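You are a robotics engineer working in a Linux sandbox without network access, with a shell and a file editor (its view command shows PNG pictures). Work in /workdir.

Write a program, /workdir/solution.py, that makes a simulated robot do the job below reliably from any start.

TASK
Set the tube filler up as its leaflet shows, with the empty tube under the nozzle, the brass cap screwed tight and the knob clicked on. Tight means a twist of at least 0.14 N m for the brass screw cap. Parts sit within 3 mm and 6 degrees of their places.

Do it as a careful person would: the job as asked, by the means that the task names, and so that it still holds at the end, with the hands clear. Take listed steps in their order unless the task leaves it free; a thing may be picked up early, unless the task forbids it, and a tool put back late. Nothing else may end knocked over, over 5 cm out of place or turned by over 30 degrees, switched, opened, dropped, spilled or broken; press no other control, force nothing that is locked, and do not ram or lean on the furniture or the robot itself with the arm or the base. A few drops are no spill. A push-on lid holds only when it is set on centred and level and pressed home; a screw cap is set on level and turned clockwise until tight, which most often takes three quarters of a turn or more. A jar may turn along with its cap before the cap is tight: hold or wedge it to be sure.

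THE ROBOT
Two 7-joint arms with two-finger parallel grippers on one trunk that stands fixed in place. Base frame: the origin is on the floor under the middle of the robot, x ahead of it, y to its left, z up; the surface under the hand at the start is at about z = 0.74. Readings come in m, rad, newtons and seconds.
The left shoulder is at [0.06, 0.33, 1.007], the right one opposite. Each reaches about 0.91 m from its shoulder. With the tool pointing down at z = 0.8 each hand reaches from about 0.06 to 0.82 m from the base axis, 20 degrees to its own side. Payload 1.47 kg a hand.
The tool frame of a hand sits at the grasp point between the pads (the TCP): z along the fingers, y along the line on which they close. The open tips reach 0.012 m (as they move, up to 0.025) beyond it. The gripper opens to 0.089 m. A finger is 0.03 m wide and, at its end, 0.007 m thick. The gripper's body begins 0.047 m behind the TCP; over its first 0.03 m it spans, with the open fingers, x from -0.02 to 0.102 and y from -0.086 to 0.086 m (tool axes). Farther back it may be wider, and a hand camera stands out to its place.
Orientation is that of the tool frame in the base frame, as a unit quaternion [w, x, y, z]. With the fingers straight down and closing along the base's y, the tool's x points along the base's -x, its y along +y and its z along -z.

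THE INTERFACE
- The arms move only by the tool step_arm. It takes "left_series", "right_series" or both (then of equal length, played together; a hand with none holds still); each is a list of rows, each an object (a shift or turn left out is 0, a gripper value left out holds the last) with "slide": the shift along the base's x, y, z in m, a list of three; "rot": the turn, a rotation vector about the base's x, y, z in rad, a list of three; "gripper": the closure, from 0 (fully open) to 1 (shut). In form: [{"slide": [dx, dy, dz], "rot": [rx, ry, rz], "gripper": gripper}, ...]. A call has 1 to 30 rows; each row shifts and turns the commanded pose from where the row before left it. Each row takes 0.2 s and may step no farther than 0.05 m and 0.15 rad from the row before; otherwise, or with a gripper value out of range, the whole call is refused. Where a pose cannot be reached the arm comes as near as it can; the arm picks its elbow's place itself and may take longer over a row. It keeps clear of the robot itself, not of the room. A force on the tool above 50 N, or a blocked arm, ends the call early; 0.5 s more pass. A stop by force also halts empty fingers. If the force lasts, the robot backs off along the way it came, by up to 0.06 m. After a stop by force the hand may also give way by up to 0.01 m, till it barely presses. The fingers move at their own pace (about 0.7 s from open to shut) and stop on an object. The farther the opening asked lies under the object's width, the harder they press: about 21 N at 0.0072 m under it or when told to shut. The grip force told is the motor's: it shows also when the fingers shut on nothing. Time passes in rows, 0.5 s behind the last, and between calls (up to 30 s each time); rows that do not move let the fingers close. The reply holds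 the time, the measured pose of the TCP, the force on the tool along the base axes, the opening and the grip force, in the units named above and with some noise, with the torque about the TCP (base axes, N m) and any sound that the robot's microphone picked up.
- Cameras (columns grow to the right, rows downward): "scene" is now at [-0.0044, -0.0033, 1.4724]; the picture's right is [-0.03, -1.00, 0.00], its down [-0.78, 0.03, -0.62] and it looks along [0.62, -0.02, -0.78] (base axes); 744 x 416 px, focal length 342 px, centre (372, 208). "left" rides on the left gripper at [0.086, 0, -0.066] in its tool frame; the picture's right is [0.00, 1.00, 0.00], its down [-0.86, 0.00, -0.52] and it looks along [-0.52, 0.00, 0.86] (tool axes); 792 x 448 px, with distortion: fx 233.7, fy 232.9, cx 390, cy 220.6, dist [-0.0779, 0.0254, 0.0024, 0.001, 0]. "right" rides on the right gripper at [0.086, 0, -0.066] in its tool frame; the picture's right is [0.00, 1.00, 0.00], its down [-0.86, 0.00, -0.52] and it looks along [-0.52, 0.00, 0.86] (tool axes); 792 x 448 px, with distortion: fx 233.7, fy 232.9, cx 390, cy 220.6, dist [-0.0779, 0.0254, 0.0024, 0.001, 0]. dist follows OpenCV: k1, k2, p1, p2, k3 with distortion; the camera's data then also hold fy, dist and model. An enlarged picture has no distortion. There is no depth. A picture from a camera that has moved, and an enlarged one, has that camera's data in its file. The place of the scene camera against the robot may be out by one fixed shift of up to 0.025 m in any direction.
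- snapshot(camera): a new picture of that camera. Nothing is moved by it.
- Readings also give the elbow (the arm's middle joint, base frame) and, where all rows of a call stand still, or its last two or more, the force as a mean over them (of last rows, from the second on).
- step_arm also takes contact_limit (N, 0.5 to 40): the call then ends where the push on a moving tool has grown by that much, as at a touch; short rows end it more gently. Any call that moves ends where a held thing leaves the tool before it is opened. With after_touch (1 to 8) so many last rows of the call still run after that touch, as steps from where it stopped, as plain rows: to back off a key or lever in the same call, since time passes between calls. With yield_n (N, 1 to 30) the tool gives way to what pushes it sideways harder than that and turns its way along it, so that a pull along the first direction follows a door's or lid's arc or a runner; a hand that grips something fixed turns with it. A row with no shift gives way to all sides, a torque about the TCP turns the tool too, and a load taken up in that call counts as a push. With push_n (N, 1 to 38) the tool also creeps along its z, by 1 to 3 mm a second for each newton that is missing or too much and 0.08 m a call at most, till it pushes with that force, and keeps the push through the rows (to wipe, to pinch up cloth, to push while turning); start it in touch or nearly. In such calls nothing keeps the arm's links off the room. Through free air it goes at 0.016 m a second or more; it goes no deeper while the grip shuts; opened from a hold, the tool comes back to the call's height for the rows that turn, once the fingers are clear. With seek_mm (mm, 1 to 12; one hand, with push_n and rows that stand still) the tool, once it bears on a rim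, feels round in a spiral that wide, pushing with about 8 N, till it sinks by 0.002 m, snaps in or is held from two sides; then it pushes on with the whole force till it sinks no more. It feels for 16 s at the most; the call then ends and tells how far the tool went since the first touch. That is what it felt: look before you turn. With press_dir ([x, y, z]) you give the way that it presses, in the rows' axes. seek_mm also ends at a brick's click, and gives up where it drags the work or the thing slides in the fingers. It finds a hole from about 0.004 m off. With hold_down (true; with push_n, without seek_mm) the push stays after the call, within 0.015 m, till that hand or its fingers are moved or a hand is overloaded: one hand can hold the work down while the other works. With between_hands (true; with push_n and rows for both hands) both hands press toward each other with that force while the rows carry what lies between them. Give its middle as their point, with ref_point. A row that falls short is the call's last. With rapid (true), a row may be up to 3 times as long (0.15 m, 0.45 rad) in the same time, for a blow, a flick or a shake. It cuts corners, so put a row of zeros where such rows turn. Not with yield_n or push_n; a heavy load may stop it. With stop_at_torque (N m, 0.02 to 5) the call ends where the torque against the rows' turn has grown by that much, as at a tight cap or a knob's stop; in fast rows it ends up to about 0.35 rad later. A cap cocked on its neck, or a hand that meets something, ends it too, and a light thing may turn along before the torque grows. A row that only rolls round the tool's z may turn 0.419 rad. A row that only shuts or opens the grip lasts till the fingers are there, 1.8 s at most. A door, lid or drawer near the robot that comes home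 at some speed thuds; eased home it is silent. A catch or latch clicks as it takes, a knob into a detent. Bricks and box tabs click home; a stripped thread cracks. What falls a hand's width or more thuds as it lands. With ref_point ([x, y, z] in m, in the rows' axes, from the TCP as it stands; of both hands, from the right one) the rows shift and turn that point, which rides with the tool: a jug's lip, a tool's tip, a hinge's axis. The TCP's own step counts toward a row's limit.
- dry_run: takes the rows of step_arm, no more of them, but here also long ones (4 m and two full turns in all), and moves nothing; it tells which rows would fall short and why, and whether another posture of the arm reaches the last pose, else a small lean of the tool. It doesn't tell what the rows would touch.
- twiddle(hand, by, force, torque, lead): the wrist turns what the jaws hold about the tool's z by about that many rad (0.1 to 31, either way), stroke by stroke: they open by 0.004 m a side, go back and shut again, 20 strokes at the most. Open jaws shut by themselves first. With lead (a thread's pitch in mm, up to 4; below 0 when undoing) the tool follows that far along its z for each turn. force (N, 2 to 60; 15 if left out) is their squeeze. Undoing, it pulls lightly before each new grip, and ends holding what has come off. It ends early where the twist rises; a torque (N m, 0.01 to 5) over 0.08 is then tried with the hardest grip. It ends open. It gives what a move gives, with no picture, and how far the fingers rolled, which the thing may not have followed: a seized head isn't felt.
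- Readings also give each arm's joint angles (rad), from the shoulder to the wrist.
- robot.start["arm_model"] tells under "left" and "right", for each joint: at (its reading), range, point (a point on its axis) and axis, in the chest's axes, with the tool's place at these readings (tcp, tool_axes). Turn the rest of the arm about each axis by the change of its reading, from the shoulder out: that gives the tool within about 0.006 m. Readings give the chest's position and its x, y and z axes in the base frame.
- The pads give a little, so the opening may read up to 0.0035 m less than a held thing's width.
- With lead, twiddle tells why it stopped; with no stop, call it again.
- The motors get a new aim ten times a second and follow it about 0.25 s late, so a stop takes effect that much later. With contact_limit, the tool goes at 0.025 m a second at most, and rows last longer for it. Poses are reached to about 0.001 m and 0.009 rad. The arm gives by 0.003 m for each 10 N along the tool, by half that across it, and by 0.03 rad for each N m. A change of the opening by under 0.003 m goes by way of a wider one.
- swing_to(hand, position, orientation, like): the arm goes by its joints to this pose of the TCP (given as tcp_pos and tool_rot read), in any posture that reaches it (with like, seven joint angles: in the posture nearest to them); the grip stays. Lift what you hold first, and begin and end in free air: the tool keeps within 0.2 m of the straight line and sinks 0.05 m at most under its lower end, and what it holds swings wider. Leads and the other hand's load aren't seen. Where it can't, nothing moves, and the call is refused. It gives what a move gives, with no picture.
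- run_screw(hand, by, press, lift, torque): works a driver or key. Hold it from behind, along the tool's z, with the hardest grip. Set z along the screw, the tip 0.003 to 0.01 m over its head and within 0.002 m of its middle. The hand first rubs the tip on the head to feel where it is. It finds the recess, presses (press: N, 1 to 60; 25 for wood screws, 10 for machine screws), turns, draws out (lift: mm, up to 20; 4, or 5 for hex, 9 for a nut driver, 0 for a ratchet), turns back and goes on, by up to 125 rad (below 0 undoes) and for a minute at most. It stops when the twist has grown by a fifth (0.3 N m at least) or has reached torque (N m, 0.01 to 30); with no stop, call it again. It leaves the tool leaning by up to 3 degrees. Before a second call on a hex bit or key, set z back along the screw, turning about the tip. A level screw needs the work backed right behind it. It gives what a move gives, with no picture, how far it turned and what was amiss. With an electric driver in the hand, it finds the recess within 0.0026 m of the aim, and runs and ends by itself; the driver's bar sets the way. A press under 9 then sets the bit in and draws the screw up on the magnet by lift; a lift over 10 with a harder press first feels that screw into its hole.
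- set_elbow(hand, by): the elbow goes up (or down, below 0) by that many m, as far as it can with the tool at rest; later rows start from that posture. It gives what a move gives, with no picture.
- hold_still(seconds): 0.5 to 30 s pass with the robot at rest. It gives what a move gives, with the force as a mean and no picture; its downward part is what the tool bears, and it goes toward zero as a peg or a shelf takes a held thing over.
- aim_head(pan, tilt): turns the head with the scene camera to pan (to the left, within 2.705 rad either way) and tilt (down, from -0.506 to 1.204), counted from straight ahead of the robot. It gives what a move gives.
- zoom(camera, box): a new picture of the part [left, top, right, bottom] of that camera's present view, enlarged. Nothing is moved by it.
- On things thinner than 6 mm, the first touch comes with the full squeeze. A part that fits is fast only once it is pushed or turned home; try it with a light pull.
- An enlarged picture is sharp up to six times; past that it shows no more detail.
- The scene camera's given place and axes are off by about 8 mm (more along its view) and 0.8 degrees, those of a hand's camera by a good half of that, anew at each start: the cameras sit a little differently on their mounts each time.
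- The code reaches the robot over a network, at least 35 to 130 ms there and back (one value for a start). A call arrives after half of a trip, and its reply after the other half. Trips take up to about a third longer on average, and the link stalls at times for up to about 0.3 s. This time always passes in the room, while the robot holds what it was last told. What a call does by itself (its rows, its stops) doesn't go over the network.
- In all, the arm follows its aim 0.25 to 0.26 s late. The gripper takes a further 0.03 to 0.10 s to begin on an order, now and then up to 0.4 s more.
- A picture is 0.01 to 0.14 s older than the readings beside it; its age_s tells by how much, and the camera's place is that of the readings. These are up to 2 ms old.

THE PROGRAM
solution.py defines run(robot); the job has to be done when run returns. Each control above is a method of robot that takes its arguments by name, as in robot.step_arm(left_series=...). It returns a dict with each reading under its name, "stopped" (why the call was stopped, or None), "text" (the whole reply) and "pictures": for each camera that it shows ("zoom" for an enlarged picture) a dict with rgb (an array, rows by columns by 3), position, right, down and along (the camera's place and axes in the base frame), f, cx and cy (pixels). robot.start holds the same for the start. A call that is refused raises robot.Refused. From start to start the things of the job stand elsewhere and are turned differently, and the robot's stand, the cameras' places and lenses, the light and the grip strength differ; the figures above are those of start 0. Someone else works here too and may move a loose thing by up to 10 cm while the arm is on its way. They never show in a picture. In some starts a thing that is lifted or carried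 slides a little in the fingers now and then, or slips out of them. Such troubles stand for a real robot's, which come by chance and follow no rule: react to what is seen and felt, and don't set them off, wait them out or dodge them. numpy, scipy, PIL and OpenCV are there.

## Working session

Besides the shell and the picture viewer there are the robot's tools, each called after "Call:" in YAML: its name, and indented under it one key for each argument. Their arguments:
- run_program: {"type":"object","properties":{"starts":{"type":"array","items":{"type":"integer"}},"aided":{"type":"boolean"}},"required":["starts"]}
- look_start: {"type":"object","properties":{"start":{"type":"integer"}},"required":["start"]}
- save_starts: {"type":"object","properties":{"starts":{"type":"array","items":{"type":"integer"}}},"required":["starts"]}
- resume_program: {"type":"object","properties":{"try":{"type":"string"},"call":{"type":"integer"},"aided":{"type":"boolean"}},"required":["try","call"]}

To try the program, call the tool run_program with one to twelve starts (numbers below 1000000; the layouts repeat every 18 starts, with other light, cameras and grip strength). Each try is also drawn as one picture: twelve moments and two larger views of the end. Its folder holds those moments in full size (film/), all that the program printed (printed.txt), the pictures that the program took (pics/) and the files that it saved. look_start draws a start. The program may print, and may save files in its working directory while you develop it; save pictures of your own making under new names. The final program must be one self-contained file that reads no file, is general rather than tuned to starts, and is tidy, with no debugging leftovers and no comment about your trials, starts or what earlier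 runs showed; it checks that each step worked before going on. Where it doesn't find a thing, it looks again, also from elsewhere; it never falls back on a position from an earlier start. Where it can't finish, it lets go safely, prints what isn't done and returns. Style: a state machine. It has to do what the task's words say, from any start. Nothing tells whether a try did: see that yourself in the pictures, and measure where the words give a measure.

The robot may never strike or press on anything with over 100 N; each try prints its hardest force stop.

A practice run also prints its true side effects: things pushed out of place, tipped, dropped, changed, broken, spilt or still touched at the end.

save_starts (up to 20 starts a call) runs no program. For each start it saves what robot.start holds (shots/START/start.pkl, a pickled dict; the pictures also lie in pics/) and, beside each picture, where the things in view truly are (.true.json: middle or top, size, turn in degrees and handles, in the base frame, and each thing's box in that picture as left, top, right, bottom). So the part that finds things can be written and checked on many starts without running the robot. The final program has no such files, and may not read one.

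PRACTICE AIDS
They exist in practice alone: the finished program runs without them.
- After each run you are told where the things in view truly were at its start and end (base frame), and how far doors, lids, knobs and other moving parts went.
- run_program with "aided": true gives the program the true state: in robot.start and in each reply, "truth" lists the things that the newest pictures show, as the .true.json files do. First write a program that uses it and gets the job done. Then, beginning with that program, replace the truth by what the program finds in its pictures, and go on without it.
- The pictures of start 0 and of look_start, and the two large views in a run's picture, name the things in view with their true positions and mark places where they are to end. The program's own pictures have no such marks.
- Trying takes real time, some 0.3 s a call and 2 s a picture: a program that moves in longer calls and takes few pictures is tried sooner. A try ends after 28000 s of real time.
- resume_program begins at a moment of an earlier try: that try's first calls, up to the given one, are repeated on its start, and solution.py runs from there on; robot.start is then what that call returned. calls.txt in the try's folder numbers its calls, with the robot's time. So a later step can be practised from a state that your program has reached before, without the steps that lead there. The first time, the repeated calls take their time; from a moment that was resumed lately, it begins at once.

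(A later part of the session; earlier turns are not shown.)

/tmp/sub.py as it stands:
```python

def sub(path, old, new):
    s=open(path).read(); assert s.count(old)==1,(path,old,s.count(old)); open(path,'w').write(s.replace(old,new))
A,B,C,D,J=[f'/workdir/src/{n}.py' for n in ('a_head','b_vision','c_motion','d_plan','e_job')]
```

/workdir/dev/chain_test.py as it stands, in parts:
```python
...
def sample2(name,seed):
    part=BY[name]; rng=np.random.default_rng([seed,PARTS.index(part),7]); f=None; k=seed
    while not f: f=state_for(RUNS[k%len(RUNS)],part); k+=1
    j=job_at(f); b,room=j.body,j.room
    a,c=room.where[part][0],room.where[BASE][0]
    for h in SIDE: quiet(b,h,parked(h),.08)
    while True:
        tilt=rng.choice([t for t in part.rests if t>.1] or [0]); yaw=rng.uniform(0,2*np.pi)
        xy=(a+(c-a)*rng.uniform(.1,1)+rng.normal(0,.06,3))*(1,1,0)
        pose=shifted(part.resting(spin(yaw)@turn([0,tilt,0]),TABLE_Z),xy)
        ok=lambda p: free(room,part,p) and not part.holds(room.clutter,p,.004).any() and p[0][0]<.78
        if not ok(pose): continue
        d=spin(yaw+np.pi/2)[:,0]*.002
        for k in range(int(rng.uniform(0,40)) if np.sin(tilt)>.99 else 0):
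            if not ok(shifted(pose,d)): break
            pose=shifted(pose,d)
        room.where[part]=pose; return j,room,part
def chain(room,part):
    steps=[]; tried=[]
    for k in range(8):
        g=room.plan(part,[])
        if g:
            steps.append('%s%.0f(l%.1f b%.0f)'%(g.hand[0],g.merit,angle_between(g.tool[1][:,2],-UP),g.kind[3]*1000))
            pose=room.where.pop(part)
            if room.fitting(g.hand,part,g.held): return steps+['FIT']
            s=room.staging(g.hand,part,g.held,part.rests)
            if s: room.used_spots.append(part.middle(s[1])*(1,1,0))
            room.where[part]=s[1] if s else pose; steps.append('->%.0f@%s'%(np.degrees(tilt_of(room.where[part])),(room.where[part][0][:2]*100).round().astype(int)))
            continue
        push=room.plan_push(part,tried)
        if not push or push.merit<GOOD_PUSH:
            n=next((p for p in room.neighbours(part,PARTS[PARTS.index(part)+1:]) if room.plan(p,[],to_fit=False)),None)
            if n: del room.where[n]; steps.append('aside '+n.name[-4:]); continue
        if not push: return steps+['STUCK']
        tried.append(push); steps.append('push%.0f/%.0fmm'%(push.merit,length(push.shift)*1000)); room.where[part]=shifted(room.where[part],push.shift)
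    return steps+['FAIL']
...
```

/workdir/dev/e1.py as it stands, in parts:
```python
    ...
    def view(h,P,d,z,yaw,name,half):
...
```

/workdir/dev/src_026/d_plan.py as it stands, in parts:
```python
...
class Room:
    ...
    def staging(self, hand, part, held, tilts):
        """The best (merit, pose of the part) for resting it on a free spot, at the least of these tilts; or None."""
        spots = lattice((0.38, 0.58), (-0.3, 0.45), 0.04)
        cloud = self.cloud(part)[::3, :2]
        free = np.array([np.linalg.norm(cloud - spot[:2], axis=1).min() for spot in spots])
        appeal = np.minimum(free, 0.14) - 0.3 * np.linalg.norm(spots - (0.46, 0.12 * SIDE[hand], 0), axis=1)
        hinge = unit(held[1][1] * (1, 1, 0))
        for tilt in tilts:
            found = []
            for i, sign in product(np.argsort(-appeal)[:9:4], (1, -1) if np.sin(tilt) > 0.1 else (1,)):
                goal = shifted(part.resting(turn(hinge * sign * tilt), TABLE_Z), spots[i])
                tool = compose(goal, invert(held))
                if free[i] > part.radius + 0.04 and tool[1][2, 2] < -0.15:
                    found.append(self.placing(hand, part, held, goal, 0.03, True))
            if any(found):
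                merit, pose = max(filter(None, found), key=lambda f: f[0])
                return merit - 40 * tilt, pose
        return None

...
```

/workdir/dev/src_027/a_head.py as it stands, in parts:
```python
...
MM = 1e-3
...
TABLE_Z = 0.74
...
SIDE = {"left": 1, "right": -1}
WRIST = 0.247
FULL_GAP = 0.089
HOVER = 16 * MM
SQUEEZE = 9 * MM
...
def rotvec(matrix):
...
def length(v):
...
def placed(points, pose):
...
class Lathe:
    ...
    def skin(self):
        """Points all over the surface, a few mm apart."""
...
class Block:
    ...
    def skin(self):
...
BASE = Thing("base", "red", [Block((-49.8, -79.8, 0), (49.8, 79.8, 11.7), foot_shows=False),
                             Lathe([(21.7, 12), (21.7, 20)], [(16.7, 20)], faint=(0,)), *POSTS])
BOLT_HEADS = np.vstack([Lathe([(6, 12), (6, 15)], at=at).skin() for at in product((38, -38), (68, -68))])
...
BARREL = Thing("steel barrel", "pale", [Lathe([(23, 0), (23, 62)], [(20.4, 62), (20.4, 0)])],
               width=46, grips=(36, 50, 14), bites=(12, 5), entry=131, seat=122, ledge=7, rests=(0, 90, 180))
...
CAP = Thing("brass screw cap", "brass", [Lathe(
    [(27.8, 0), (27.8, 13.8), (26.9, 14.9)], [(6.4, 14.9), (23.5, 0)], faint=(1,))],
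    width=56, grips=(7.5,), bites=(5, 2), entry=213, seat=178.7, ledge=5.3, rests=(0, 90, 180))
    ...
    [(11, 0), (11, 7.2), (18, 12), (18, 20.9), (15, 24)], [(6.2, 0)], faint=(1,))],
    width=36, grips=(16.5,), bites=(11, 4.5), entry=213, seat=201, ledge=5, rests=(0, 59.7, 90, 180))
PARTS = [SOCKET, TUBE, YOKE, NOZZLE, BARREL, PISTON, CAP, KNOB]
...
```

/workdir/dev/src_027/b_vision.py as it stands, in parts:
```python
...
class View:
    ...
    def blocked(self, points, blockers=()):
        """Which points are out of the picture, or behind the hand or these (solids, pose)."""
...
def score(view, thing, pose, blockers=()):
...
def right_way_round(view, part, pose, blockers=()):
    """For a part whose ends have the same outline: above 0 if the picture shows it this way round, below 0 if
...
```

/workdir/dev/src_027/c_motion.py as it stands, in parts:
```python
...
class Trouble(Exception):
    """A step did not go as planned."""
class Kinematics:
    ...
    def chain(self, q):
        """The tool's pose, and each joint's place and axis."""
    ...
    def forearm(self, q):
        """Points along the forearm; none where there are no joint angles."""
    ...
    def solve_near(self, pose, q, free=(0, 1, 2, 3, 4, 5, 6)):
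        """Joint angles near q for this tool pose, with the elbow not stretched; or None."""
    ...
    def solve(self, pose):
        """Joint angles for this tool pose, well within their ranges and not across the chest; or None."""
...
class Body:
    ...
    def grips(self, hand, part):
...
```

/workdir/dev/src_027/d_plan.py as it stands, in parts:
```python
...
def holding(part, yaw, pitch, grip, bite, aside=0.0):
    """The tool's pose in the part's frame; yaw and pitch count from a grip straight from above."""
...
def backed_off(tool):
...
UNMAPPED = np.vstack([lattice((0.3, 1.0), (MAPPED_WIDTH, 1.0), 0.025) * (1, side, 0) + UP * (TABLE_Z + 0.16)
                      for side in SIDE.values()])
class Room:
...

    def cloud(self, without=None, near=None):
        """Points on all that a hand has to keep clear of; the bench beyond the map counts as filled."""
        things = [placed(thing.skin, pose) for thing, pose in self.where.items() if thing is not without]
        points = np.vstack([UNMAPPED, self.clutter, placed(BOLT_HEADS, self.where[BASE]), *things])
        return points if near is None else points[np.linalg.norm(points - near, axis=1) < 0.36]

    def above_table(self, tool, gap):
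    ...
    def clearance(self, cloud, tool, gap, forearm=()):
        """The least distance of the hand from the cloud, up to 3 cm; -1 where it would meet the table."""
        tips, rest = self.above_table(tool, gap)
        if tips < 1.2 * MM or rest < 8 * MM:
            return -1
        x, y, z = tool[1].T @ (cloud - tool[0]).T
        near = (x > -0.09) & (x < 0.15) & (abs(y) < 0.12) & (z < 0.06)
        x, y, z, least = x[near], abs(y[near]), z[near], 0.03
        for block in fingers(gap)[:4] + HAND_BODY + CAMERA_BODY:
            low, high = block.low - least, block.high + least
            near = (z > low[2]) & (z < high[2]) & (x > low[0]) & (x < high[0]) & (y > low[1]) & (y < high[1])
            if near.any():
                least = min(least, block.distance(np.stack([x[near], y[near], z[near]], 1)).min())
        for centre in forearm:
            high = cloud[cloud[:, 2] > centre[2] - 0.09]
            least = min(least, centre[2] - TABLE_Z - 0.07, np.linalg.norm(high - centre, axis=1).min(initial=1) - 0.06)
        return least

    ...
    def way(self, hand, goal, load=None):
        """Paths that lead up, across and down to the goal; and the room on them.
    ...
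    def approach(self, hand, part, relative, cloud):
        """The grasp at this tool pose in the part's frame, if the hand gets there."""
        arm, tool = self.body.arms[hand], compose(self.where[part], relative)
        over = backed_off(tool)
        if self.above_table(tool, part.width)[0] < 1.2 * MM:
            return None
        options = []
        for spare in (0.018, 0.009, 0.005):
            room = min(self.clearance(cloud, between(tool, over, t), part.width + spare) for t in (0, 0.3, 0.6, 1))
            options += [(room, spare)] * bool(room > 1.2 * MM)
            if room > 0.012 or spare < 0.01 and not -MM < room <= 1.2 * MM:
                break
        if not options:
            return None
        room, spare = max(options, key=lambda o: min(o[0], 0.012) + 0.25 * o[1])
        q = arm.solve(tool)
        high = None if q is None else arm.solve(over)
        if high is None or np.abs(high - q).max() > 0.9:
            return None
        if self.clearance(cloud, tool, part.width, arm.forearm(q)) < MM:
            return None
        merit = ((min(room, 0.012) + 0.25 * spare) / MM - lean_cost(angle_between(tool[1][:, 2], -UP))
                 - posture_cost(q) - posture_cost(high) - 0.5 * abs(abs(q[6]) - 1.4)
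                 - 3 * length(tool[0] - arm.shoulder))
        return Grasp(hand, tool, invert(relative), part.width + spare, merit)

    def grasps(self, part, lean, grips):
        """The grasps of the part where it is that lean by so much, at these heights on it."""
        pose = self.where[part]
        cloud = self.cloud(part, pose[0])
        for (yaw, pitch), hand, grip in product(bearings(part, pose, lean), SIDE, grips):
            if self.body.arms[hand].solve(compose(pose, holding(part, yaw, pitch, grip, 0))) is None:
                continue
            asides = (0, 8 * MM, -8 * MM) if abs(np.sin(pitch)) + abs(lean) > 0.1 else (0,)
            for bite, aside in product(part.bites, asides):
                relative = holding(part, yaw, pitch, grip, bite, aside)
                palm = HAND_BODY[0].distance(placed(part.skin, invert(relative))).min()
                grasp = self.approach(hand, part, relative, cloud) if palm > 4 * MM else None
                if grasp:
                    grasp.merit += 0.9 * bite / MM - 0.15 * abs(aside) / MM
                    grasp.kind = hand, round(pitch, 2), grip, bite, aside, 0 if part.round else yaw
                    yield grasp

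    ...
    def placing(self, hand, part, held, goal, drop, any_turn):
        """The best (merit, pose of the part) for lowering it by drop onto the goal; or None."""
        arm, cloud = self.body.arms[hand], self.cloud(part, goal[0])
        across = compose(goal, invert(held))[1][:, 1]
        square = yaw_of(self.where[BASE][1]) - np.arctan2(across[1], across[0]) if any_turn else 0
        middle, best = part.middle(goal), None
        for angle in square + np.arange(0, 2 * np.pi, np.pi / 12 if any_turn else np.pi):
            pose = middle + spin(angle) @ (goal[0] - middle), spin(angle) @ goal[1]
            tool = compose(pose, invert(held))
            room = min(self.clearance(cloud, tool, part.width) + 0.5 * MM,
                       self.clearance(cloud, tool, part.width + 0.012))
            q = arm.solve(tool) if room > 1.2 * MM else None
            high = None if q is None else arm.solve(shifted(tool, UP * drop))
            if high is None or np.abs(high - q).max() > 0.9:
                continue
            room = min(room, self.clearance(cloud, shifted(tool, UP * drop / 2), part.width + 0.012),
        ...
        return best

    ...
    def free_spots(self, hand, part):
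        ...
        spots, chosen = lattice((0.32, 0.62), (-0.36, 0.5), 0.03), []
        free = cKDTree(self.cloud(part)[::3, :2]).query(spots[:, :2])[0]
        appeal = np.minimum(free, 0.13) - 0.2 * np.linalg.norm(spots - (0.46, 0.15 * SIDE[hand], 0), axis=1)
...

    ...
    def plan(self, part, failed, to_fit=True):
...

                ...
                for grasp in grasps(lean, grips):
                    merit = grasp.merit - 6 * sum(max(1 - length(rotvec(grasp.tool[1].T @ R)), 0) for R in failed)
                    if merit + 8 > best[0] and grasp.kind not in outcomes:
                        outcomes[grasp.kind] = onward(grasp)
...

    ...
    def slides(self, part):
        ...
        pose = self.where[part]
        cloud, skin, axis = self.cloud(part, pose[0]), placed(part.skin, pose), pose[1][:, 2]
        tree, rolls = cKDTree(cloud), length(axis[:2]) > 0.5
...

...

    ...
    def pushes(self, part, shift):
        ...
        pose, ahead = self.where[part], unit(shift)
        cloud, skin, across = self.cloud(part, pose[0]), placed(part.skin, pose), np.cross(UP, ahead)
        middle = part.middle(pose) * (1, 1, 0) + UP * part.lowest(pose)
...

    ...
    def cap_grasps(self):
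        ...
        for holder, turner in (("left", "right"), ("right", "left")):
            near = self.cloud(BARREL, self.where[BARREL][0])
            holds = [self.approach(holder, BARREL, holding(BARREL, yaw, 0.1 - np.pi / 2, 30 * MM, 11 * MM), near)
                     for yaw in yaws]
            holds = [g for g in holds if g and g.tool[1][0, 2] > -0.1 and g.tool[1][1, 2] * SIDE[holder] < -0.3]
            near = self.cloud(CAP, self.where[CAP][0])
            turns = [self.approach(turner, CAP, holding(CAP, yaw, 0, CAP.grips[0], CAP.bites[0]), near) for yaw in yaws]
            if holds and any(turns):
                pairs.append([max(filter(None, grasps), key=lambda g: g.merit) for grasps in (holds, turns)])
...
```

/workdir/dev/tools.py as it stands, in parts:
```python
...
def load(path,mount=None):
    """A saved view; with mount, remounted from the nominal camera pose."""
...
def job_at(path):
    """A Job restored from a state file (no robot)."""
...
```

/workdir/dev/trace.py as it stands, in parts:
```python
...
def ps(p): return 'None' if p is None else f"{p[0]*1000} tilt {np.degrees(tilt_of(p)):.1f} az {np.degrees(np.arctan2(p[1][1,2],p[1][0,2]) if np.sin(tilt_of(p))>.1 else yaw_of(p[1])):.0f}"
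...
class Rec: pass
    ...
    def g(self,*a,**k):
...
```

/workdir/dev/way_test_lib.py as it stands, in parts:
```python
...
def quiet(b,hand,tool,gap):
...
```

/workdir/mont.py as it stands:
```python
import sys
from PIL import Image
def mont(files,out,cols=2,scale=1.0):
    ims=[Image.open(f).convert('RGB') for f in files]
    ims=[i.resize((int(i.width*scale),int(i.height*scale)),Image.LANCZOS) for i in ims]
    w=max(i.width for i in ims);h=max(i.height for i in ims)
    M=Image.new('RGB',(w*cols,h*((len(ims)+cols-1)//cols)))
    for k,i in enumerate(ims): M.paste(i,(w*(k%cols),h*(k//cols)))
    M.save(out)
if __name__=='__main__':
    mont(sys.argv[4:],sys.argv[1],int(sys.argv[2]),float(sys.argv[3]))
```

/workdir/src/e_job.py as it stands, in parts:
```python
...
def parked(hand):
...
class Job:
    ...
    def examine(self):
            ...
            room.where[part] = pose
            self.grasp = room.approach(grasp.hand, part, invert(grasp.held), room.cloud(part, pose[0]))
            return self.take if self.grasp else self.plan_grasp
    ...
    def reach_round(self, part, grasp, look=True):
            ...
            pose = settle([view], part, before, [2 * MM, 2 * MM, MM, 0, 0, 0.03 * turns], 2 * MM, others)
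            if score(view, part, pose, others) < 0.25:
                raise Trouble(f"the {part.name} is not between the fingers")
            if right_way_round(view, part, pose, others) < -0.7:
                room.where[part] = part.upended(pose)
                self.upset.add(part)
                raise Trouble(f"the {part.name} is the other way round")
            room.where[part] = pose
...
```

View /tmp/m.png

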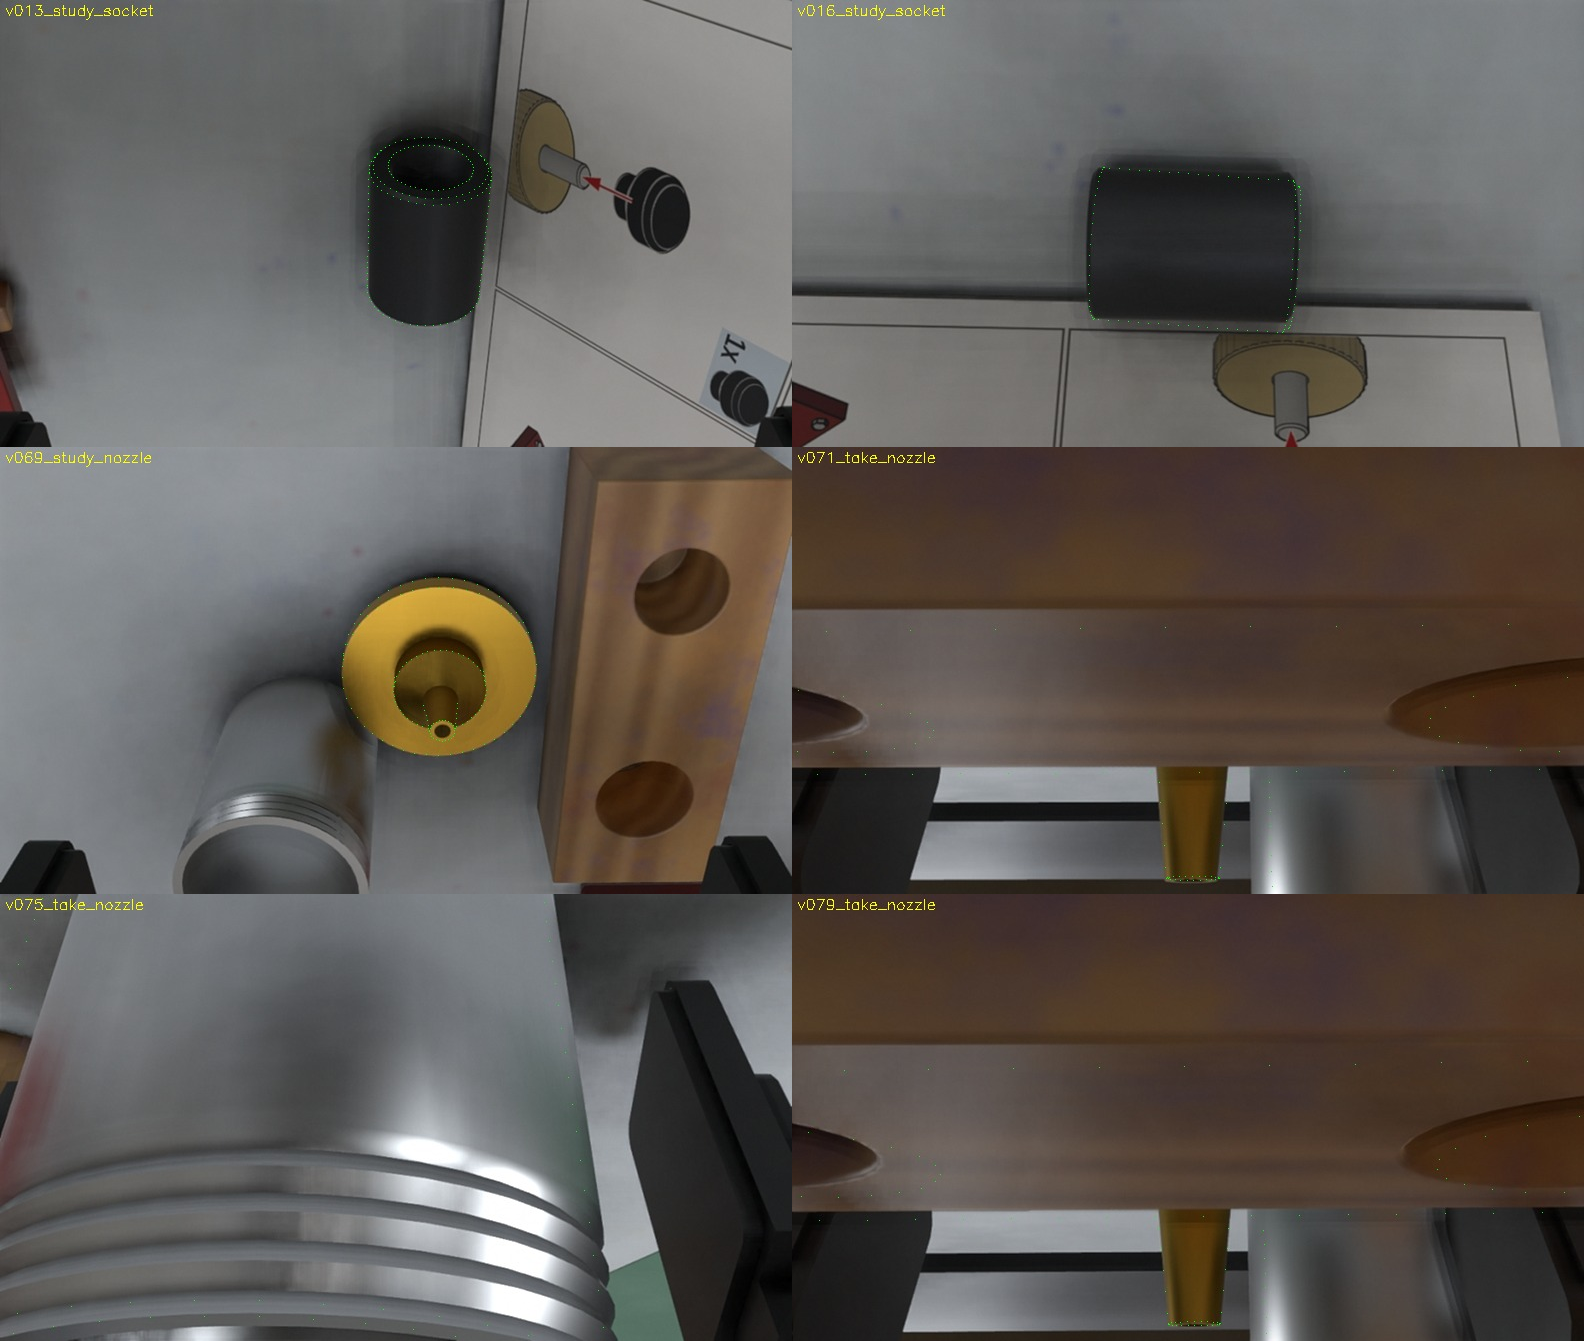

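```bash
cd /workdir && python3 mont.py /tmp/m.png 2 1 runs/027_start46/v015*.jpg runs/027_start46/v014*.jpg runs/027_start46/v017*.jpg runs/027_start46/v027*.jpg; python3 - <<'E'
import json
for t in json.load(open('/workdir/shots/10/pics/000_scene.true.json'))['things']: print(t['name'],t['centre'],t.get('size'),t.get('turn'))
E
sed -n '120,126p' runs/027_start46/log.txt | cut -c1-200
```

```text
tube socket [0.661, 0.092, 0.761] [0.032, 0.032, 0.042] None
empty paint tube [0.489, 0.152, 0.785] [0.02, 0.02, 0.082] None
yoke [0.584, 0.128, 0.756] [0.136, 0.048, 0.008] None
brass nozzle [0.452, 0.254, 0.76] [0.052, 0.052, 0.041] None
steel barrel [0.425, 0.093, 0.771] [0.046, 0.046, 0.062] None
piston [0.407, -0.073, 0.781] [0.039, 0.039, 0.082] None
brass screw cap [0.466, -0.291, 0.747] [0.056, 0.056, 0.015] None
palm knob [0.677, -0.068, 0.752] [0.036, 0.036, 0.024] None
      #120 354.6 step_arm l n17  [703.3 109.3 877.9] F [-0.1, -0.1, -1.0] gap 0.05 0.0 q [-0.5  1.5  0.3  0.8  1.7] 
      #121 355.6 step_arm l n2  [703.8 108.1 843.6] F [0.4, 0.1, 0.1] gap 0.05 0.1 q [-0.5  1.5  0.3  0.7  1.7] 
      #122 356.4 step_arm l n1  [703.5 109.8 841.2] F [0.2, -0.7, -0.7] gap 0.05 0.0 q [-0.5  1.5  0.3  0.7  1.7] 
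      #123 359.6 step_arm l n13 {'contact_limit': 4} [713.5 111.7 801.5] F [0.6, -0.1, -0.1] gap 0.05 0.0 q [-0.4  1.5  0.4  0.7  1.7] 
      #124 362.2 step_arm l n9 {'contact_limit': 4} [716.7 109.5 773. ] F [-1.2, 0.5, 0.6] gap 0.05 0.0 q [-0.4  1.5  0.4  0.6  1.7] ['stopped in row 9 (left hand): the force on the tool changed by as
!! TROUBLE something is in the way at the tube socket
== recover tube socket #124 t=362.2 cpu=175
```

View /tmp/m.png

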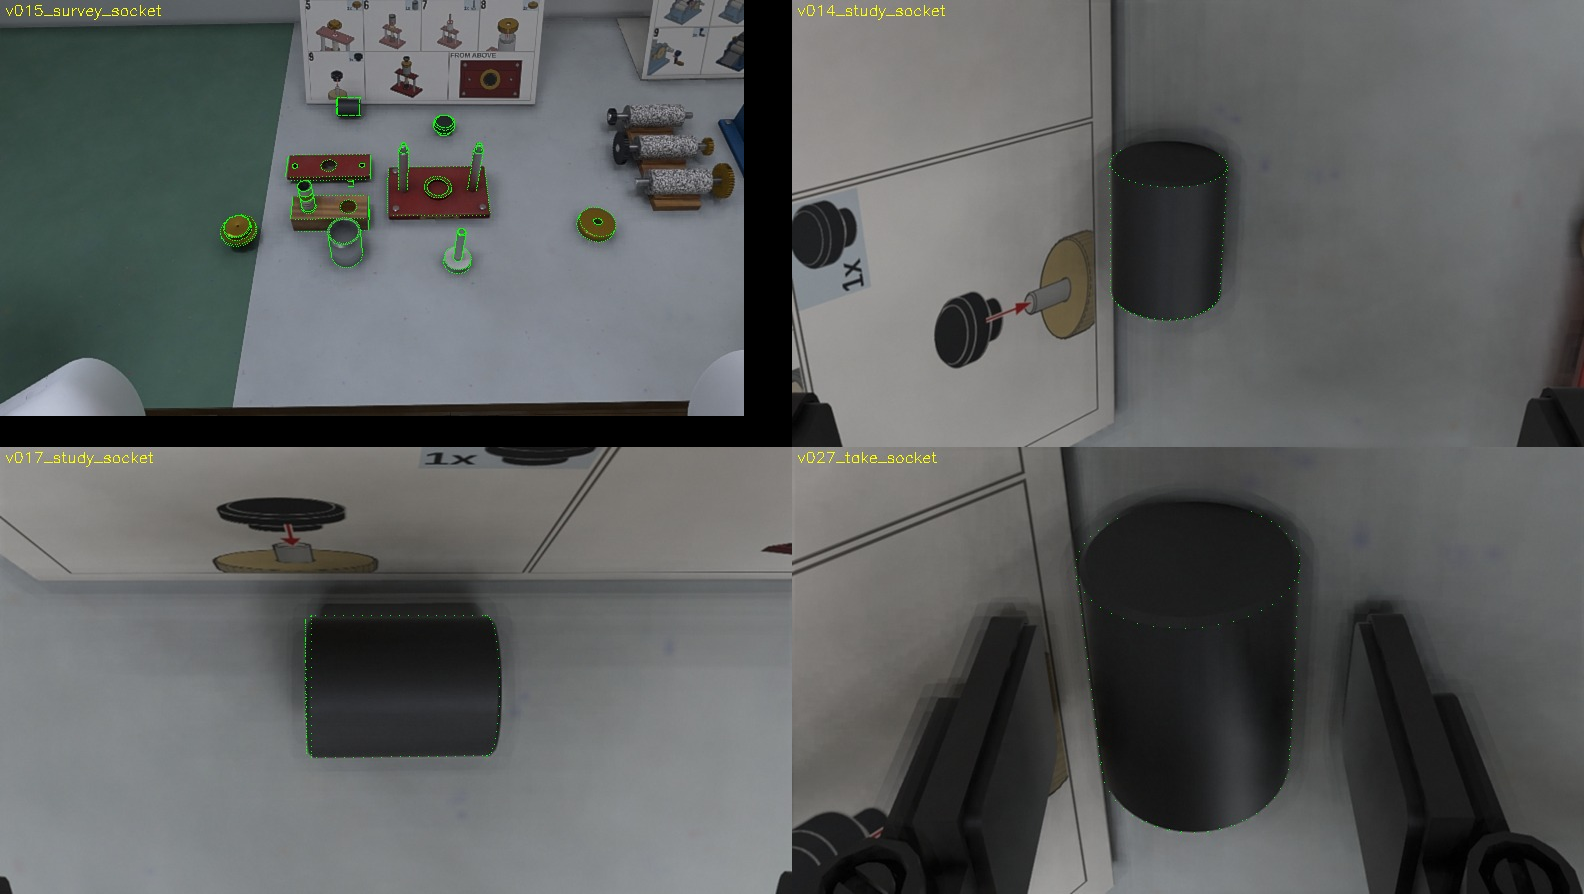

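```bash
cd /workdir && export PYTHONPATH=$PYTHONPATH:/workdir && cat > /tmp/fa.py <<'E'
from dev.tools import *
j=job_at('runs/027_start46/state_0863_take.pkl'); r=j.room; g=j.grasp; arm=j.body.arms[g.hand]
print(ps(g.tool),g.tool[1][:,2],g.merit,g.kind, 'base',r.where[BASE][0])
tool=backed_off(g.tool); print(tool[0])
full=r.cloud(); print(len(full),len(r.cloud(j.part,tool[0])))
for t,name in((g.tool,'grasp'),(tool,'over'),((np.array([.5149,.2528,.8457]),tool[1]),'stop')):
  q=arm.solve(t)
  for q2 in (0,.3,.6,1.0):
    qq=q.copy()
    for s in np.linspace(0,q2,6):
        qq[2]=s; qq=arm.solve_near(t,qq,free=(0,1,3,4,5,6))
    P=arm.chain(qq)[1]; line_=np.linspace(P[5],P[3],30)
    d=cKDTree(full).query(line_); i=d[0].argmin()
    print(name,q2,qq,'wrist',P[5],'elbow',P[3],'min d %.3f at'%d[0].min(),i,full[d[1][i]], r.clearance(full,t,.03,arm.forearm(qq)))
print(arm.points,arm.axes,arm.range)
t=time.time()
for c in (full,r.cloud(j.part,tool[0])):
    t=time.time()
    for _ in range(200): r.clearance(c,g.tool,.03)
    print(len(c),(time.time()-t)/200)
E
python3 /tmp/fa.py
```

```text
[493.5 289.1 767.5] tilt 119.8 az 120 [-0.433  0.752 -0.498] -11.822531597571944 ('right', np.float64(-0.72), np.float64(0.07), np.float64(0.0), -0.008, 0) base [ 0.534 -0.05   0.74 ]
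[0.515 0.252 0.812]
16835 9208
grasp 0 [ 0.718  1.3    0.     0.833  1.2    1.151 -2.001] wrist [0.533 0.083 0.918] elbow [ 0.283 -0.135  1.035] min d 0.081 at 7 [ 0.52  -0.032  0.924] 0.009061071348714362
grasp 0.3 [ 0.593  1.313  0.3    0.853  0.907  1.041 -1.949] wrist [0.532 0.08  0.915] elbow [ 0.297 -0.152  1.033] min d 0.074 at 7 [ 0.52  -0.032  0.924] 0.009061071348714362
grasp 0.6 [ 0.467  1.363  0.6    0.88   0.582  0.946 -1.859] wrist [0.532 0.076 0.909] elbow [ 0.311 -0.171  1.025] min d 0.065 at 7 [ 0.52  -0.032  0.924] 0.004993124409729516
grasp 1.0 [ 0.32   1.505  1.     0.904  0.066  0.877 -1.668] wrist [0.533 0.069 0.897] elbow [ 0.325 -0.196  0.998] min d 0.051 at 8 [ 0.515 -0.037  0.924] -0.008360426236682768
over 0 [ 0.65   1.152  0.     0.974  1.17   1.207 -2.017] wrist [0.554 0.046 0.964] elbow [ 0.29  -0.155  1.078] min d 0.073 at 4 [ 0.529 -0.027  0.924] 0.019860075054611334
over 0.3 [ 0.505  1.168  0.3    0.991  0.9    1.091 -1.959] wrist [0.554 0.043 0.96 ] elbow [ 0.306 -0.177  1.076] min d 0.066 at 4 [ 0.529 -0.027  0.924] 0.013325813468934355
over 0.6 [ 0.361  1.226  0.6    1.017  0.596  0.989 -1.863] wrist [0.553 0.039 0.954] elbow [ 0.321 -0.2    1.065] min d 0.057 at 4 [ 0.529 -0.027  0.924] 0.0033461203826684466
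over 1.0 [ 0.192  1.386  1.     1.041  0.096  0.91  -1.658] wrist [0.555 0.031 0.941] elbow [ 0.339 -0.231  1.033] min d 0.037 at 5 [ 0.526 -0.028  0.924] -0.017784042915533385
stop 0 [ 0.65   1.09   0.     0.997  1.157  1.222 -1.978] wrist [0.554 0.045 0.995] elbow [ 0.286 -0.158  1.096] min d 0.096 at 3 [ 0.532 -0.027  0.924] 0.03
stop 0.3 [ 0.502  1.105  0.3    1.015  0.897  1.109 -1.92 ] wrist [0.553 0.043 0.991] elbow [ 0.302 -0.18   1.094] min d 0.091 at 3 [ 0.532 -0.027  0.924] 0.03
stop 0.6 [ 0.356  1.162  0.6    1.039  0.604  1.008 -1.827] wrist [0.553 0.039 0.985] elbow [ 0.318 -0.203  1.084] min d 0.082 at 4 [ 0.529 -0.027  0.924] 0.02962609129293904
stop 1.0 [ 0.184  1.322  1.     1.064  0.121  0.925 -1.627] wrist [0.555 0.031 0.972] elbow [ 0.338 -0.233  1.052] min d 0.063 at 4 [ 0.529 -0.027  0.924] 0.009459981813713228
[[ 0.06  -0.33   1.007]
 [ 0.06  -0.33   1.007]
 [-0.014 -0.475  1.251]
 [ 0.024 -0.449  1.277]
 [ 0.287 -0.237  1.372]
 [ 0.287 -0.237  1.372]
 [ 0.344 -0.187  1.275]] [[ 0.     0.     1.   ]
 [-0.891  0.454  0.   ]
 [-0.251 -0.494  0.832]
 [-0.658  0.718  0.228]
 [ 0.745  0.665  0.057]
 [-0.666  0.746 -0.   ]
 [ 0.    -0.    -1.   ]] [[-3.054  3.054]
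 [-2.025  2.059]
 [-3.054  3.054]
 [-0.052  3.159]
 [-3.054  3.054]
 [-1.658  3.107]
 [-3.054  3.054]]
16835 0.00031797051429748534
9208 0.0002669477462768555
```

```bash
cd /workdir && grep -n "cloud(" src/*.py && python3 - <<'E'
exec(open('/tmp/sub.py').read())
import re
sub(A,"bites=(11, 4.5), entry=213, seat=201","bites=(11, 4.5, 2), entry=213, seat=201")
sub(A,"WRIST = 0.247\n","WRIST = 0.247\nFOREARM_RADIUS = 0.11\n")
sub(D,'''    def cloud(self, without=None, near=None):''','''    def cloud(self, without=None):''')
sub(D,'''        points = np.vstack([UNMAPPED, self.clutter, placed(BOLT_HEADS, self.where[BASE]), *things])
        return points if near is None else points[np.linalg.norm(points - near, axis=1) < 0.36]
''','''        return np.vstack([UNMAPPED, self.clutter, placed(BOLT_HEADS, self.where[BASE]), *things])
''')
sub(D,'''            high = cloud[cloud[:, 2] > centre[2] - 0.09]
            least = min(least, centre[2] - TABLE_Z - 0.07, np.linalg.norm(high - centre, axis=1).min(initial=1) - 0.06)
''','''            high = cloud[cloud[:, 2] > centre[2] - FOREARM_RADIUS - least]
            nearest = np.linalg.norm(high - centre, axis=1).min(initial=centre[2] - TABLE_Z)
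            least = min(least, nearest - FOREARM_RADIUS)
''')
sub(D,'''        if self.clearance(cloud, tool, part.width, arm.forearm(q)) < MM:
''','''        if self.clearance(cloud, tool, part.width, [*arm.forearm(q), *arm.forearm(high)]) < MM:
''')
sub(D,"cloud = self.cloud(part, pose[0])\n        for (yaw","cloud = self.cloud(part)\n        for (yaw")
sub(D,"self.cloud(part, goal[0])","self.cloud(part)")
sub(D,"cloud, skin, axis = self.cloud(part, pose[0])","cloud, skin, axis = self.cloud(part)")
sub(D,"cloud, skin, across = self.cloud(part, pose[0])","cloud, skin, across = self.cloud(part)")
sub(D,'''            near = self.cloud(BARREL, self.where[BARREL][0])
            holds = [self.approach(holder, BARREL, holding(BARREL, yaw, 0.1 - np.pi / 2, 30 * MM, 11 * MM), near)
                     for yaw in yaws]
''','''            cloud = self.cloud(BARREL)
            holds = [self.approach(holder, BARREL, holding(BARREL, yaw, 0.1 - np.pi / 2, 30 * MM, 11 * MM), cloud)
                     for yaw in yaws]
''')
sub(D,'''            near = self.cloud(CAP, self.where[CAP][0])
            turns = [self.approach(turner, CAP, holding(CAP, yaw, 0, CAP.grips[0], CAP.bites[0]), near) for yaw in yaws]
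''','''            cloud = self.cloud(CAP)
            turns = [self.approach(turner, CAP, holding(CAP, yaw, 0, CAP.grips[0], CAP.bites[0]), cloud)
                     for yaw in yaws]
''')
sub(J,"room.cloud(part, pose[0]))","room.cloud(part))")
sub(D,'''                    merit = grasp.merit - 6 * sum(max(1 - length(rotvec(grasp.tool[1].T @ R)), 0) for R in failed)
''','''                    failures = sum(max(1 - length(rotvec(grasp.tool[1].T @ R)), 0) for R in failed)
                    merit = grasp.merit - 6 * failures if failures < 1.8 else -np.inf
''')
sub(J,'''            if score(view, part, pose, others) < 0.25:
                raise Trouble(f"the {part.name} is not between the fingers")
            if right_way_round(view, part, pose, others) < -0.7:
''','''            if score(view, part, pose, others) < 0.25:
                if view.blocked(placed(part.skin[::15], before), others).mean() < 0.5:
                    raise Trouble(f"the {part.name} is not between the fingers")
                pose = before
            elif right_way_round(view, part, pose, others) < -0.7:
''')
E
grep -n "cloud(" src/*.py dev/*.py | grep "cloud([a-zA-Z.]*, "
```

```text
src/d_plan.py:82:    def cloud(self, without=None, near=None):
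src/d_plan.py:163:        arm, start, cloud = self.body.arms[hand], self.body.pose(hand), self.cloud()
src/d_plan.py:199:        arm, cloud = self.body.arms[hand], self.cloud()
src/d_plan.py:255:        cloud = self.cloud(part, pose[0])
src/d_plan.py:282:        arm, cloud = self.body.arms[hand], self.cloud(part, goal[0])
src/d_plan.py:316:        free = cKDTree(self.cloud(part)[::3, :2]).query(spots[:, :2])[0]
src/d_plan.py:375:        cloud, skin, axis = self.cloud(part, pose[0]), placed(part.skin, pose), pose[1][:, 2]
src/d_plan.py:406:        cloud, skin, across = self.cloud(part, pose[0]), placed(part.skin, pose), np.cross(UP, ahead)
src/d_plan.py:452:            near = self.cloud(BARREL, self.where[BARREL][0])
src/d_plan.py:456:            near = self.cloud(CAP, self.where[CAP][0])
src/e_job.py:142:            self.grasp = room.approach(grasp.hand, part, invert(grasp.held), room.cloud(part, pose[0]))
src/e_job.py:244:        if not on_filler and room.passage(grasp.hand, line(tool, grasp.lifted), room.cloud(), None) < -MM:
src/e_job.py:790:            if self.room.passage(hand, path, self.room.cloud(), None) > 0.012:
src/d_plan.py:82:    def cloud(self, without=None):
```

```bash
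cd /workdir && export PYTHONPATH=$PYTHONPATH:/workdir && python3 - <<'E'
s=open('dev/chain_test.py').read()
s=s.replace("tilt=rng.choice([t for t in part.rests if t>.1] or [0]);","ts=[t for t in part.rests if t>.1] or [0]; tilt=ts[seed%len(ts)];")
s=s.replace("""            pose=room.where.pop(part)
""","""            for h in SIDE: quiet(room.body,h,parked(h),g.opening)
            try: room.way(g.hand,backed_off(g.tool))
            except Trouble as t: steps.append('WAY:'+str(t))
            pose=room.where.pop(part)
""")
open('dev/chain_test.py','w').write(s)
E
(timeout 560 python3 dev/chain_test.py knob,cap,barrel 0 9 > /tmp/c1.txt 2>&1 &) ; timeout 560 python3 dev/chain_test.py nozzle,piston,socket,tube 0 6 > /tmp/c2.txt 2>&1; sleep 5; cat /tmp/c1.txt /tmp/c2.txt
```

```text
m knob 0 [60. -9.] tilt  59.7 az 91 r9(l0.2 b2) FIT t5
m knob 1 [50. -7.] tilt  90.0 az -152 l16(l0.5 b11) FIT t10
m knob 2 [ 55. -13.] tilt  180.0 az -175 r18(l0.0 b5) ->180@[ 50 -24] r18(l0.0 b5) ->180@[ 44 -15] l19(l0.0 b5) ->180@[41  3] r19(l0.0 b5) ->180@[44 -9] r18(l0.0 b5) ->180@[44 -3] r19(l0.0 b5) ->180@[ 44 -21] l18(l0.0 b5) ->180@[44 27] l18(l0.0 b5) ->180@[50 30] FAIL t168
m knob 3 [ 65. -14.] tilt  59.7 az 18 r21(l0.2 b11) FIT t8
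m knob 4 [61. -3.] tilt  90.0 az -108 r15(l0.5 b11) FIT t9
m knob 5 [39.  4.] tilt  180.0 az 131 r19(l0.0 b5) ->180@[35  0] r18(l0.0 b5) ->180@[ 53 -18] r19(l0.0 b5) ->180@[32  6] r19(l0.0 b5) ->180@[ 59 -18] r19(l0.0 b5) ->180@[32 12] r19(l0.0 b5) ->180@[32 18] l18(l0.0 b5) ->180@[35 -6] l19(l0.0 b5) ->180@[62 36] FAIL t169
m knob 6 [45.  7.] tilt  59.7 az -168 l14(l0.5 b11) FIT t28
m knob 7 [57.  5.] tilt  90.0 az 59 push7/130mm l2(l0.6 b2) FIT t17
nozzle 0 [40. -2.] tilt  48.5 az -77 r14(l0.6 b10) FIT t18
nozzle 1 [60.  7.] tilt  90.0 az 41 l15(l0.5 b10) FIT t6
nozzle 2 [73. -5.] tilt  180.0 az 54 l-24(l1.1 b2) ->90@[43 29] l14(l0.6 b10) FIT t17
nozzle 3 [66. -5.] tilt  48.5 az 77 l-15(l0.8 b2) FIT t3
nozzle 4 [51. 12.] tilt  90.0 az -89 l-3(l0.7 b5) FIT t5
nozzle 5 [ 48. -13.] tilt  180.0 az -104 l8(l0.6 b5) ->90@[60 34] l13(l0.6 b10) FIT t55
piston 0 [38. -2.] tilt  101.3 az 5 r15(l0.0 b5) ->101@[ 63 -17] l-18(l1.1 b0) FIT t22
piston 1 [51. -4.] tilt  101.3 az -64 r11(l0.0 b5) ->101@[ 53 -20] l-17(l1.0 b0) FIT t9
piston 2 [44. -2.] tilt  101.3 az -64 r-14(l1.1 b0) FIT t1
piston 3 [ 41. -17.] tilt  101.3 az -42 r18(l0.0 b5) ->101@[36  6] r-14(l1.0 b0) FIT t42
piston 4 [69. -0.] tilt  101.3 az 82 l-1(l0.6 b0) ->0@[32 -9] l27(l0.0 b13) FIT t10
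piston 5 [61. -6.] tilt  101.3 az 28 r9(l0.0 b5) ->101@[ 53 -24] r-22(l1.0 b0) FIT t7
socket 0 [71.  5.] tilt  90.0 az -144 l-3(l0.8 b6) FIT t2
socket 1 [61. 14.] tilt  180.0 az -79 l-1(l0.5 b2) ->90@[49 41] l3(l0.7 b6) FIT t22
socket 2 [49. 10.] tilt  90.0 az -68 l12(l0.5 b6) FIT t4
socket 3 [66. -3.] tilt  180.0 az 40 l15(l0.0 b11) ->180@[59 39] l-11(l1.1 b2) ->90@[37 32] r4(l0.8 b6) FIT t56
socket 4 [59. 23.] tilt  90.0 az -112 aside yoke l-7(l0.5 b2) ->90@[ 43 -13] l4(l0.8 b6) FIT t31
socket 5 [62. -6.] tilt  180.0 az -74 r-1(l0.6 b2) ->90@[32 16] l2(l0.7 b6) FIT t47
y tube 0 [47.  8.] tilt  90.0 az -146 l11(l0.0 b5) ->90@[56 36] l-5(l0.9 b5) FIT t48
y tube 1 [41. 13.] tilt  90.0 az 16 r19(l0.0 b5) ->90@[ 63 -17] r-4(l0.9 b5) FIT t120
y tube 2 [55. 15.] tilt  90.0 az -108 l-12(l0.6 b0) FIT t2
y tube 3 [42. 22.] tilt  90.0 az 3 l10(l0.5 b5) FIT t2
```

```bash
cd /workdir && export PYTHONPATH=$PYTHONPATH:/workdir && python3 - <<'E'
exec(open('/tmp/sub.py').read())
sub(A,"grips=(16.5,), bites=(11, 4.5, 2), entry=213, seat=201","grips=(13,), bites=(7.5, 2), entry=213, seat=201")
E
(timeout 500 python3 dev/chain_test.py knob 0 12 > /tmp/c1.txt 2>&1 &) ; timeout 500 python3 dev/chain_test.py cap,barrel 0 6 > /tmp/c2.txt 2>&1; sleep 5; cat /tmp/c1.txt /tmp/c2.txt
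```

```text
m knob 0 [60. -9.] tilt  59.7 az 91 r8(l0.2 b2) FIT t3
m knob 1 [50. -7.] tilt  90.0 az -152 l6(l0.8 b8) FIT t8
m knob 2 [ 55. -13.] tilt  180.0 az -175 l-9(l1.1 b2) ->90@[44 28] r6(l0.8 b8) FIT t49
m knob 3 [ 65. -14.] tilt  59.7 az 18 r18(l0.2 b8) FIT t5
m knob 4 [61. -3.] tilt  90.0 az -108 r6(l0.8 b8) FIT t8
m knob 5 [39.  4.] tilt  180.0 az 131 r6(l0.6 b2) ->90@[ 41 -22] r11(l0.6 b8) FIT t50
m knob 6 [45.  7.] tilt  59.7 az -168 l9(l0.5 b8) FIT t21
m knob 7 [57.  5.] tilt  90.0 az 59 push7/30mm l-4(l0.9 b8) FIT t20
m knob 8 [43. -8.] tilt  180.0 az -18 r6(l0.5 b2) ->90@[ 41 -22] r11(l0.6 b8) FIT t47
m knob 9 [ 76. -16.] tilt  59.7 az -127 r8(l0.6 b8) FIT t9
m knob 10 [ 58. -13.] tilt  90.0 az 84 r18(l0.1 b8) ->90@[37  4] r11(l0.6 b8) FIT t40
m knob 11 [ 47. -10.] tilt  180.0 az 10 l6(l0.5 b2) ->90@[44 -8] r11(l0.5 b8) FIT t47
ew cap 0 [ 59. -14.] tilt  90.0 az -172 l3(l0.8 b5) FIT t10
ew cap 1 [55. -9.] tilt  180.0 az -157 l5(l0.6 b2) ->90@[36 10] l9(l0.6 b5) FIT t29
ew cap 2 [78. -6.] tilt  90.0 az -153 r11(l0.4 b5) FIT t3
ew cap 3 [72.  4.] tilt  180.0 az 56 l-1(l0.6 b2) ->90@[39  4] l9(l0.6 b5) FIT t21
ew cap 4 [53.  1.] tilt  90.0 az -180 l3(l0.8 b5) FIT t15
ew cap 5 [ 43. -11.] tilt  180.0 az -95 l5(l0.6 b2) ->90@[59 35] l9(l0.6 b5) FIT t28
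barrel 0 [66. -8.] tilt  90.0 az -88 r10(l0.8 b12) FIT t6
barrel 1 [62.  3.] tilt  180.0 az -126 l13(l0.5 b12) ->90@[37 14] l16(l0.6 b12) FIT t74
barrel 2 [ 49. -11.] tilt  90.0 az 130 r15(l0.5 b12) FIT t7
barrel 3 [71. -9.] tilt  180.0 az -151 r-3(l1.1 b12) ->90@[36  6] r15(l0.5 b12) FIT t69
barrel 4 [ 76. -13.] tilt  90.0 az 143 r-4(l0.8 b12) FIT t2
barrel 5 [65.  0.] tilt  180.0 az 48 l15(l0.5 b12) ->90@[60 33] l15(l0.6 b12) FIT t70
```

```bash
cd /workdir && n=$(grep -n "DROP piston" runs/027_start45/log.txt | cut -d: -f1); tail -n +$n runs/027_start45/log.txt | grep -v "^      #" | cut -c1-260 | awk '/DROP brass screw/{exit} {print}' | grep -v "^== look_for\|^== study\|matches v[0-9]* \[\]" | head -90
```

```text
   DROP piston [533.97 -49.69 940.  ] tilt 0.0 az 0 12
== recover piston #328 t=732.0 cpu=170
== choose piston #332 t=743.4 cpu=170
== survey piston #332 t=743.4 cpu=170
   changes [array([739., -75.,   0.])]
   matches v059 [('[510.55 -47.7  945.77] tilt 101.3 az -15', 0.45), ('[769.09 -79.33 761.77] tilt 101.3 az -108', 0.41), ('[700.76 -57.02 761.77] tilt 101.3 az 57', 0.39), ('[529.2 -52.7 924. ] tilt 0.0 az 0', 0.38)]
   recognise ['v060', 'v061'] None None believed [510.55 -47.7  945.77] tilt 101.3 az -15
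   recognise ['v062', 'v063'] None None believed [769.09 -79.33 761.77] tilt 101.3 az -108
   recognise ['v064', 'v065'] None None believed [739.39 -75.09 740.  ] tilt 0.0 az 0
   recognise ['v066', 'v067'] None None believed [700.76 -57.02 761.77] tilt 101.3 az 57
   recognise ['v068', 'v069'] None None believed [529.2 -52.7 924. ] tilt 0.0 az 0
!! TROUBLE the piston is nowhere to be seen
== recover piston #499 t=1396.1 cpu=577
== choose piston #505 t=1420.5 cpu=577
== survey piston #505 t=1420.5 cpu=577
   changes [array([743., -72.,   0.])]
   matches v090 [('[698.21 -58.42 761.77] tilt 101.3 az -14', 0.51), ('[530.43 -51.3  924.  ] tilt 0.0 az 0', 0.43), ('[743.82 -68.78 761.77] tilt 101.3 az -104', 0.4), ('[510.94 -46.28 945.77] tilt 101.3 az -0', 0.39)]
   recognise ['v091', 'v092'] None None believed [698.21 -58.42 761.77] tilt 101.3 az -14
   recognise ['v093', 'v094'] None None believed [530.43 -51.3  924.  ] tilt 0.0 az 0
   recognise ['v095', 'v096'] None None believed [742.89 -71.56 740.  ] tilt 0.0 az 0
   recognise ['v097', 'v098'] None None believed [743.82 -68.78 761.77] tilt 101.3 az -104
   recognise ['v099', 'v100'] None None believed [510.94 -46.28 945.77] tilt 101.3 az -0
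!! TROUBLE the piston is nowhere to be seen
== recover piston #672 t=2063.5 cpu=950
== choose piston #678 t=2087.3 cpu=950
== survey piston #678 t=2087.3 cpu=950
   changes [array([706., -64.,   0.])]
   matches v121 [('[533.97 -49.69 870.7 ] tilt 0.0 az 180', 0.28), ('[702.66 -53.64 761.77] tilt 101.3 az 59', 0.39), ('[509.15 -47.61 945.77] tilt 101.3 az 1', 0.31), ('[705.85 -75.81 761.77] tilt 101.3 az -60', 0.29)]
   recognise ['v122', 'v123'] [0.57, 0.55] [534.7  -49.16 871.33] tilt 0.0 az 0 believed [533.97 -49.69 870.7 ] tilt 0.0 az 180
== accept piston #690 t=2110.5 cpu=984
== choose piston #694 t=2148.2 cpu=984
== survey brass screw cap #694 t=2148.2 cpu=984
== examine brass screw cap #695 t=2148.2 cpu=984
   confirm v125 0.74 [444.98   5.18 740.  ] tilt 0.0 az 0 believed [443.58   4.95 740.  ] tilt 0.0 az 0
== take brass screw cap #700 t=2161.6 cpu=987
   reached brass screw cap right kind () lean 0.00 yaw 0.00 merit 9.6 [444.88   5.16 740.27] tilt 0.0 az 0 0.75 held [ 0.   0.  24.5]
```

```bash
cd /workdir && R=runs/027_start45; python3 mont.py /tmp/m.png 2 1 $R/v059*.jpg $R/v060*.jpg $R/v068*.jpg $R/v069*.jpg $R/v122*.jpg $R/v123*.jpg
```

```text
(no output)
```

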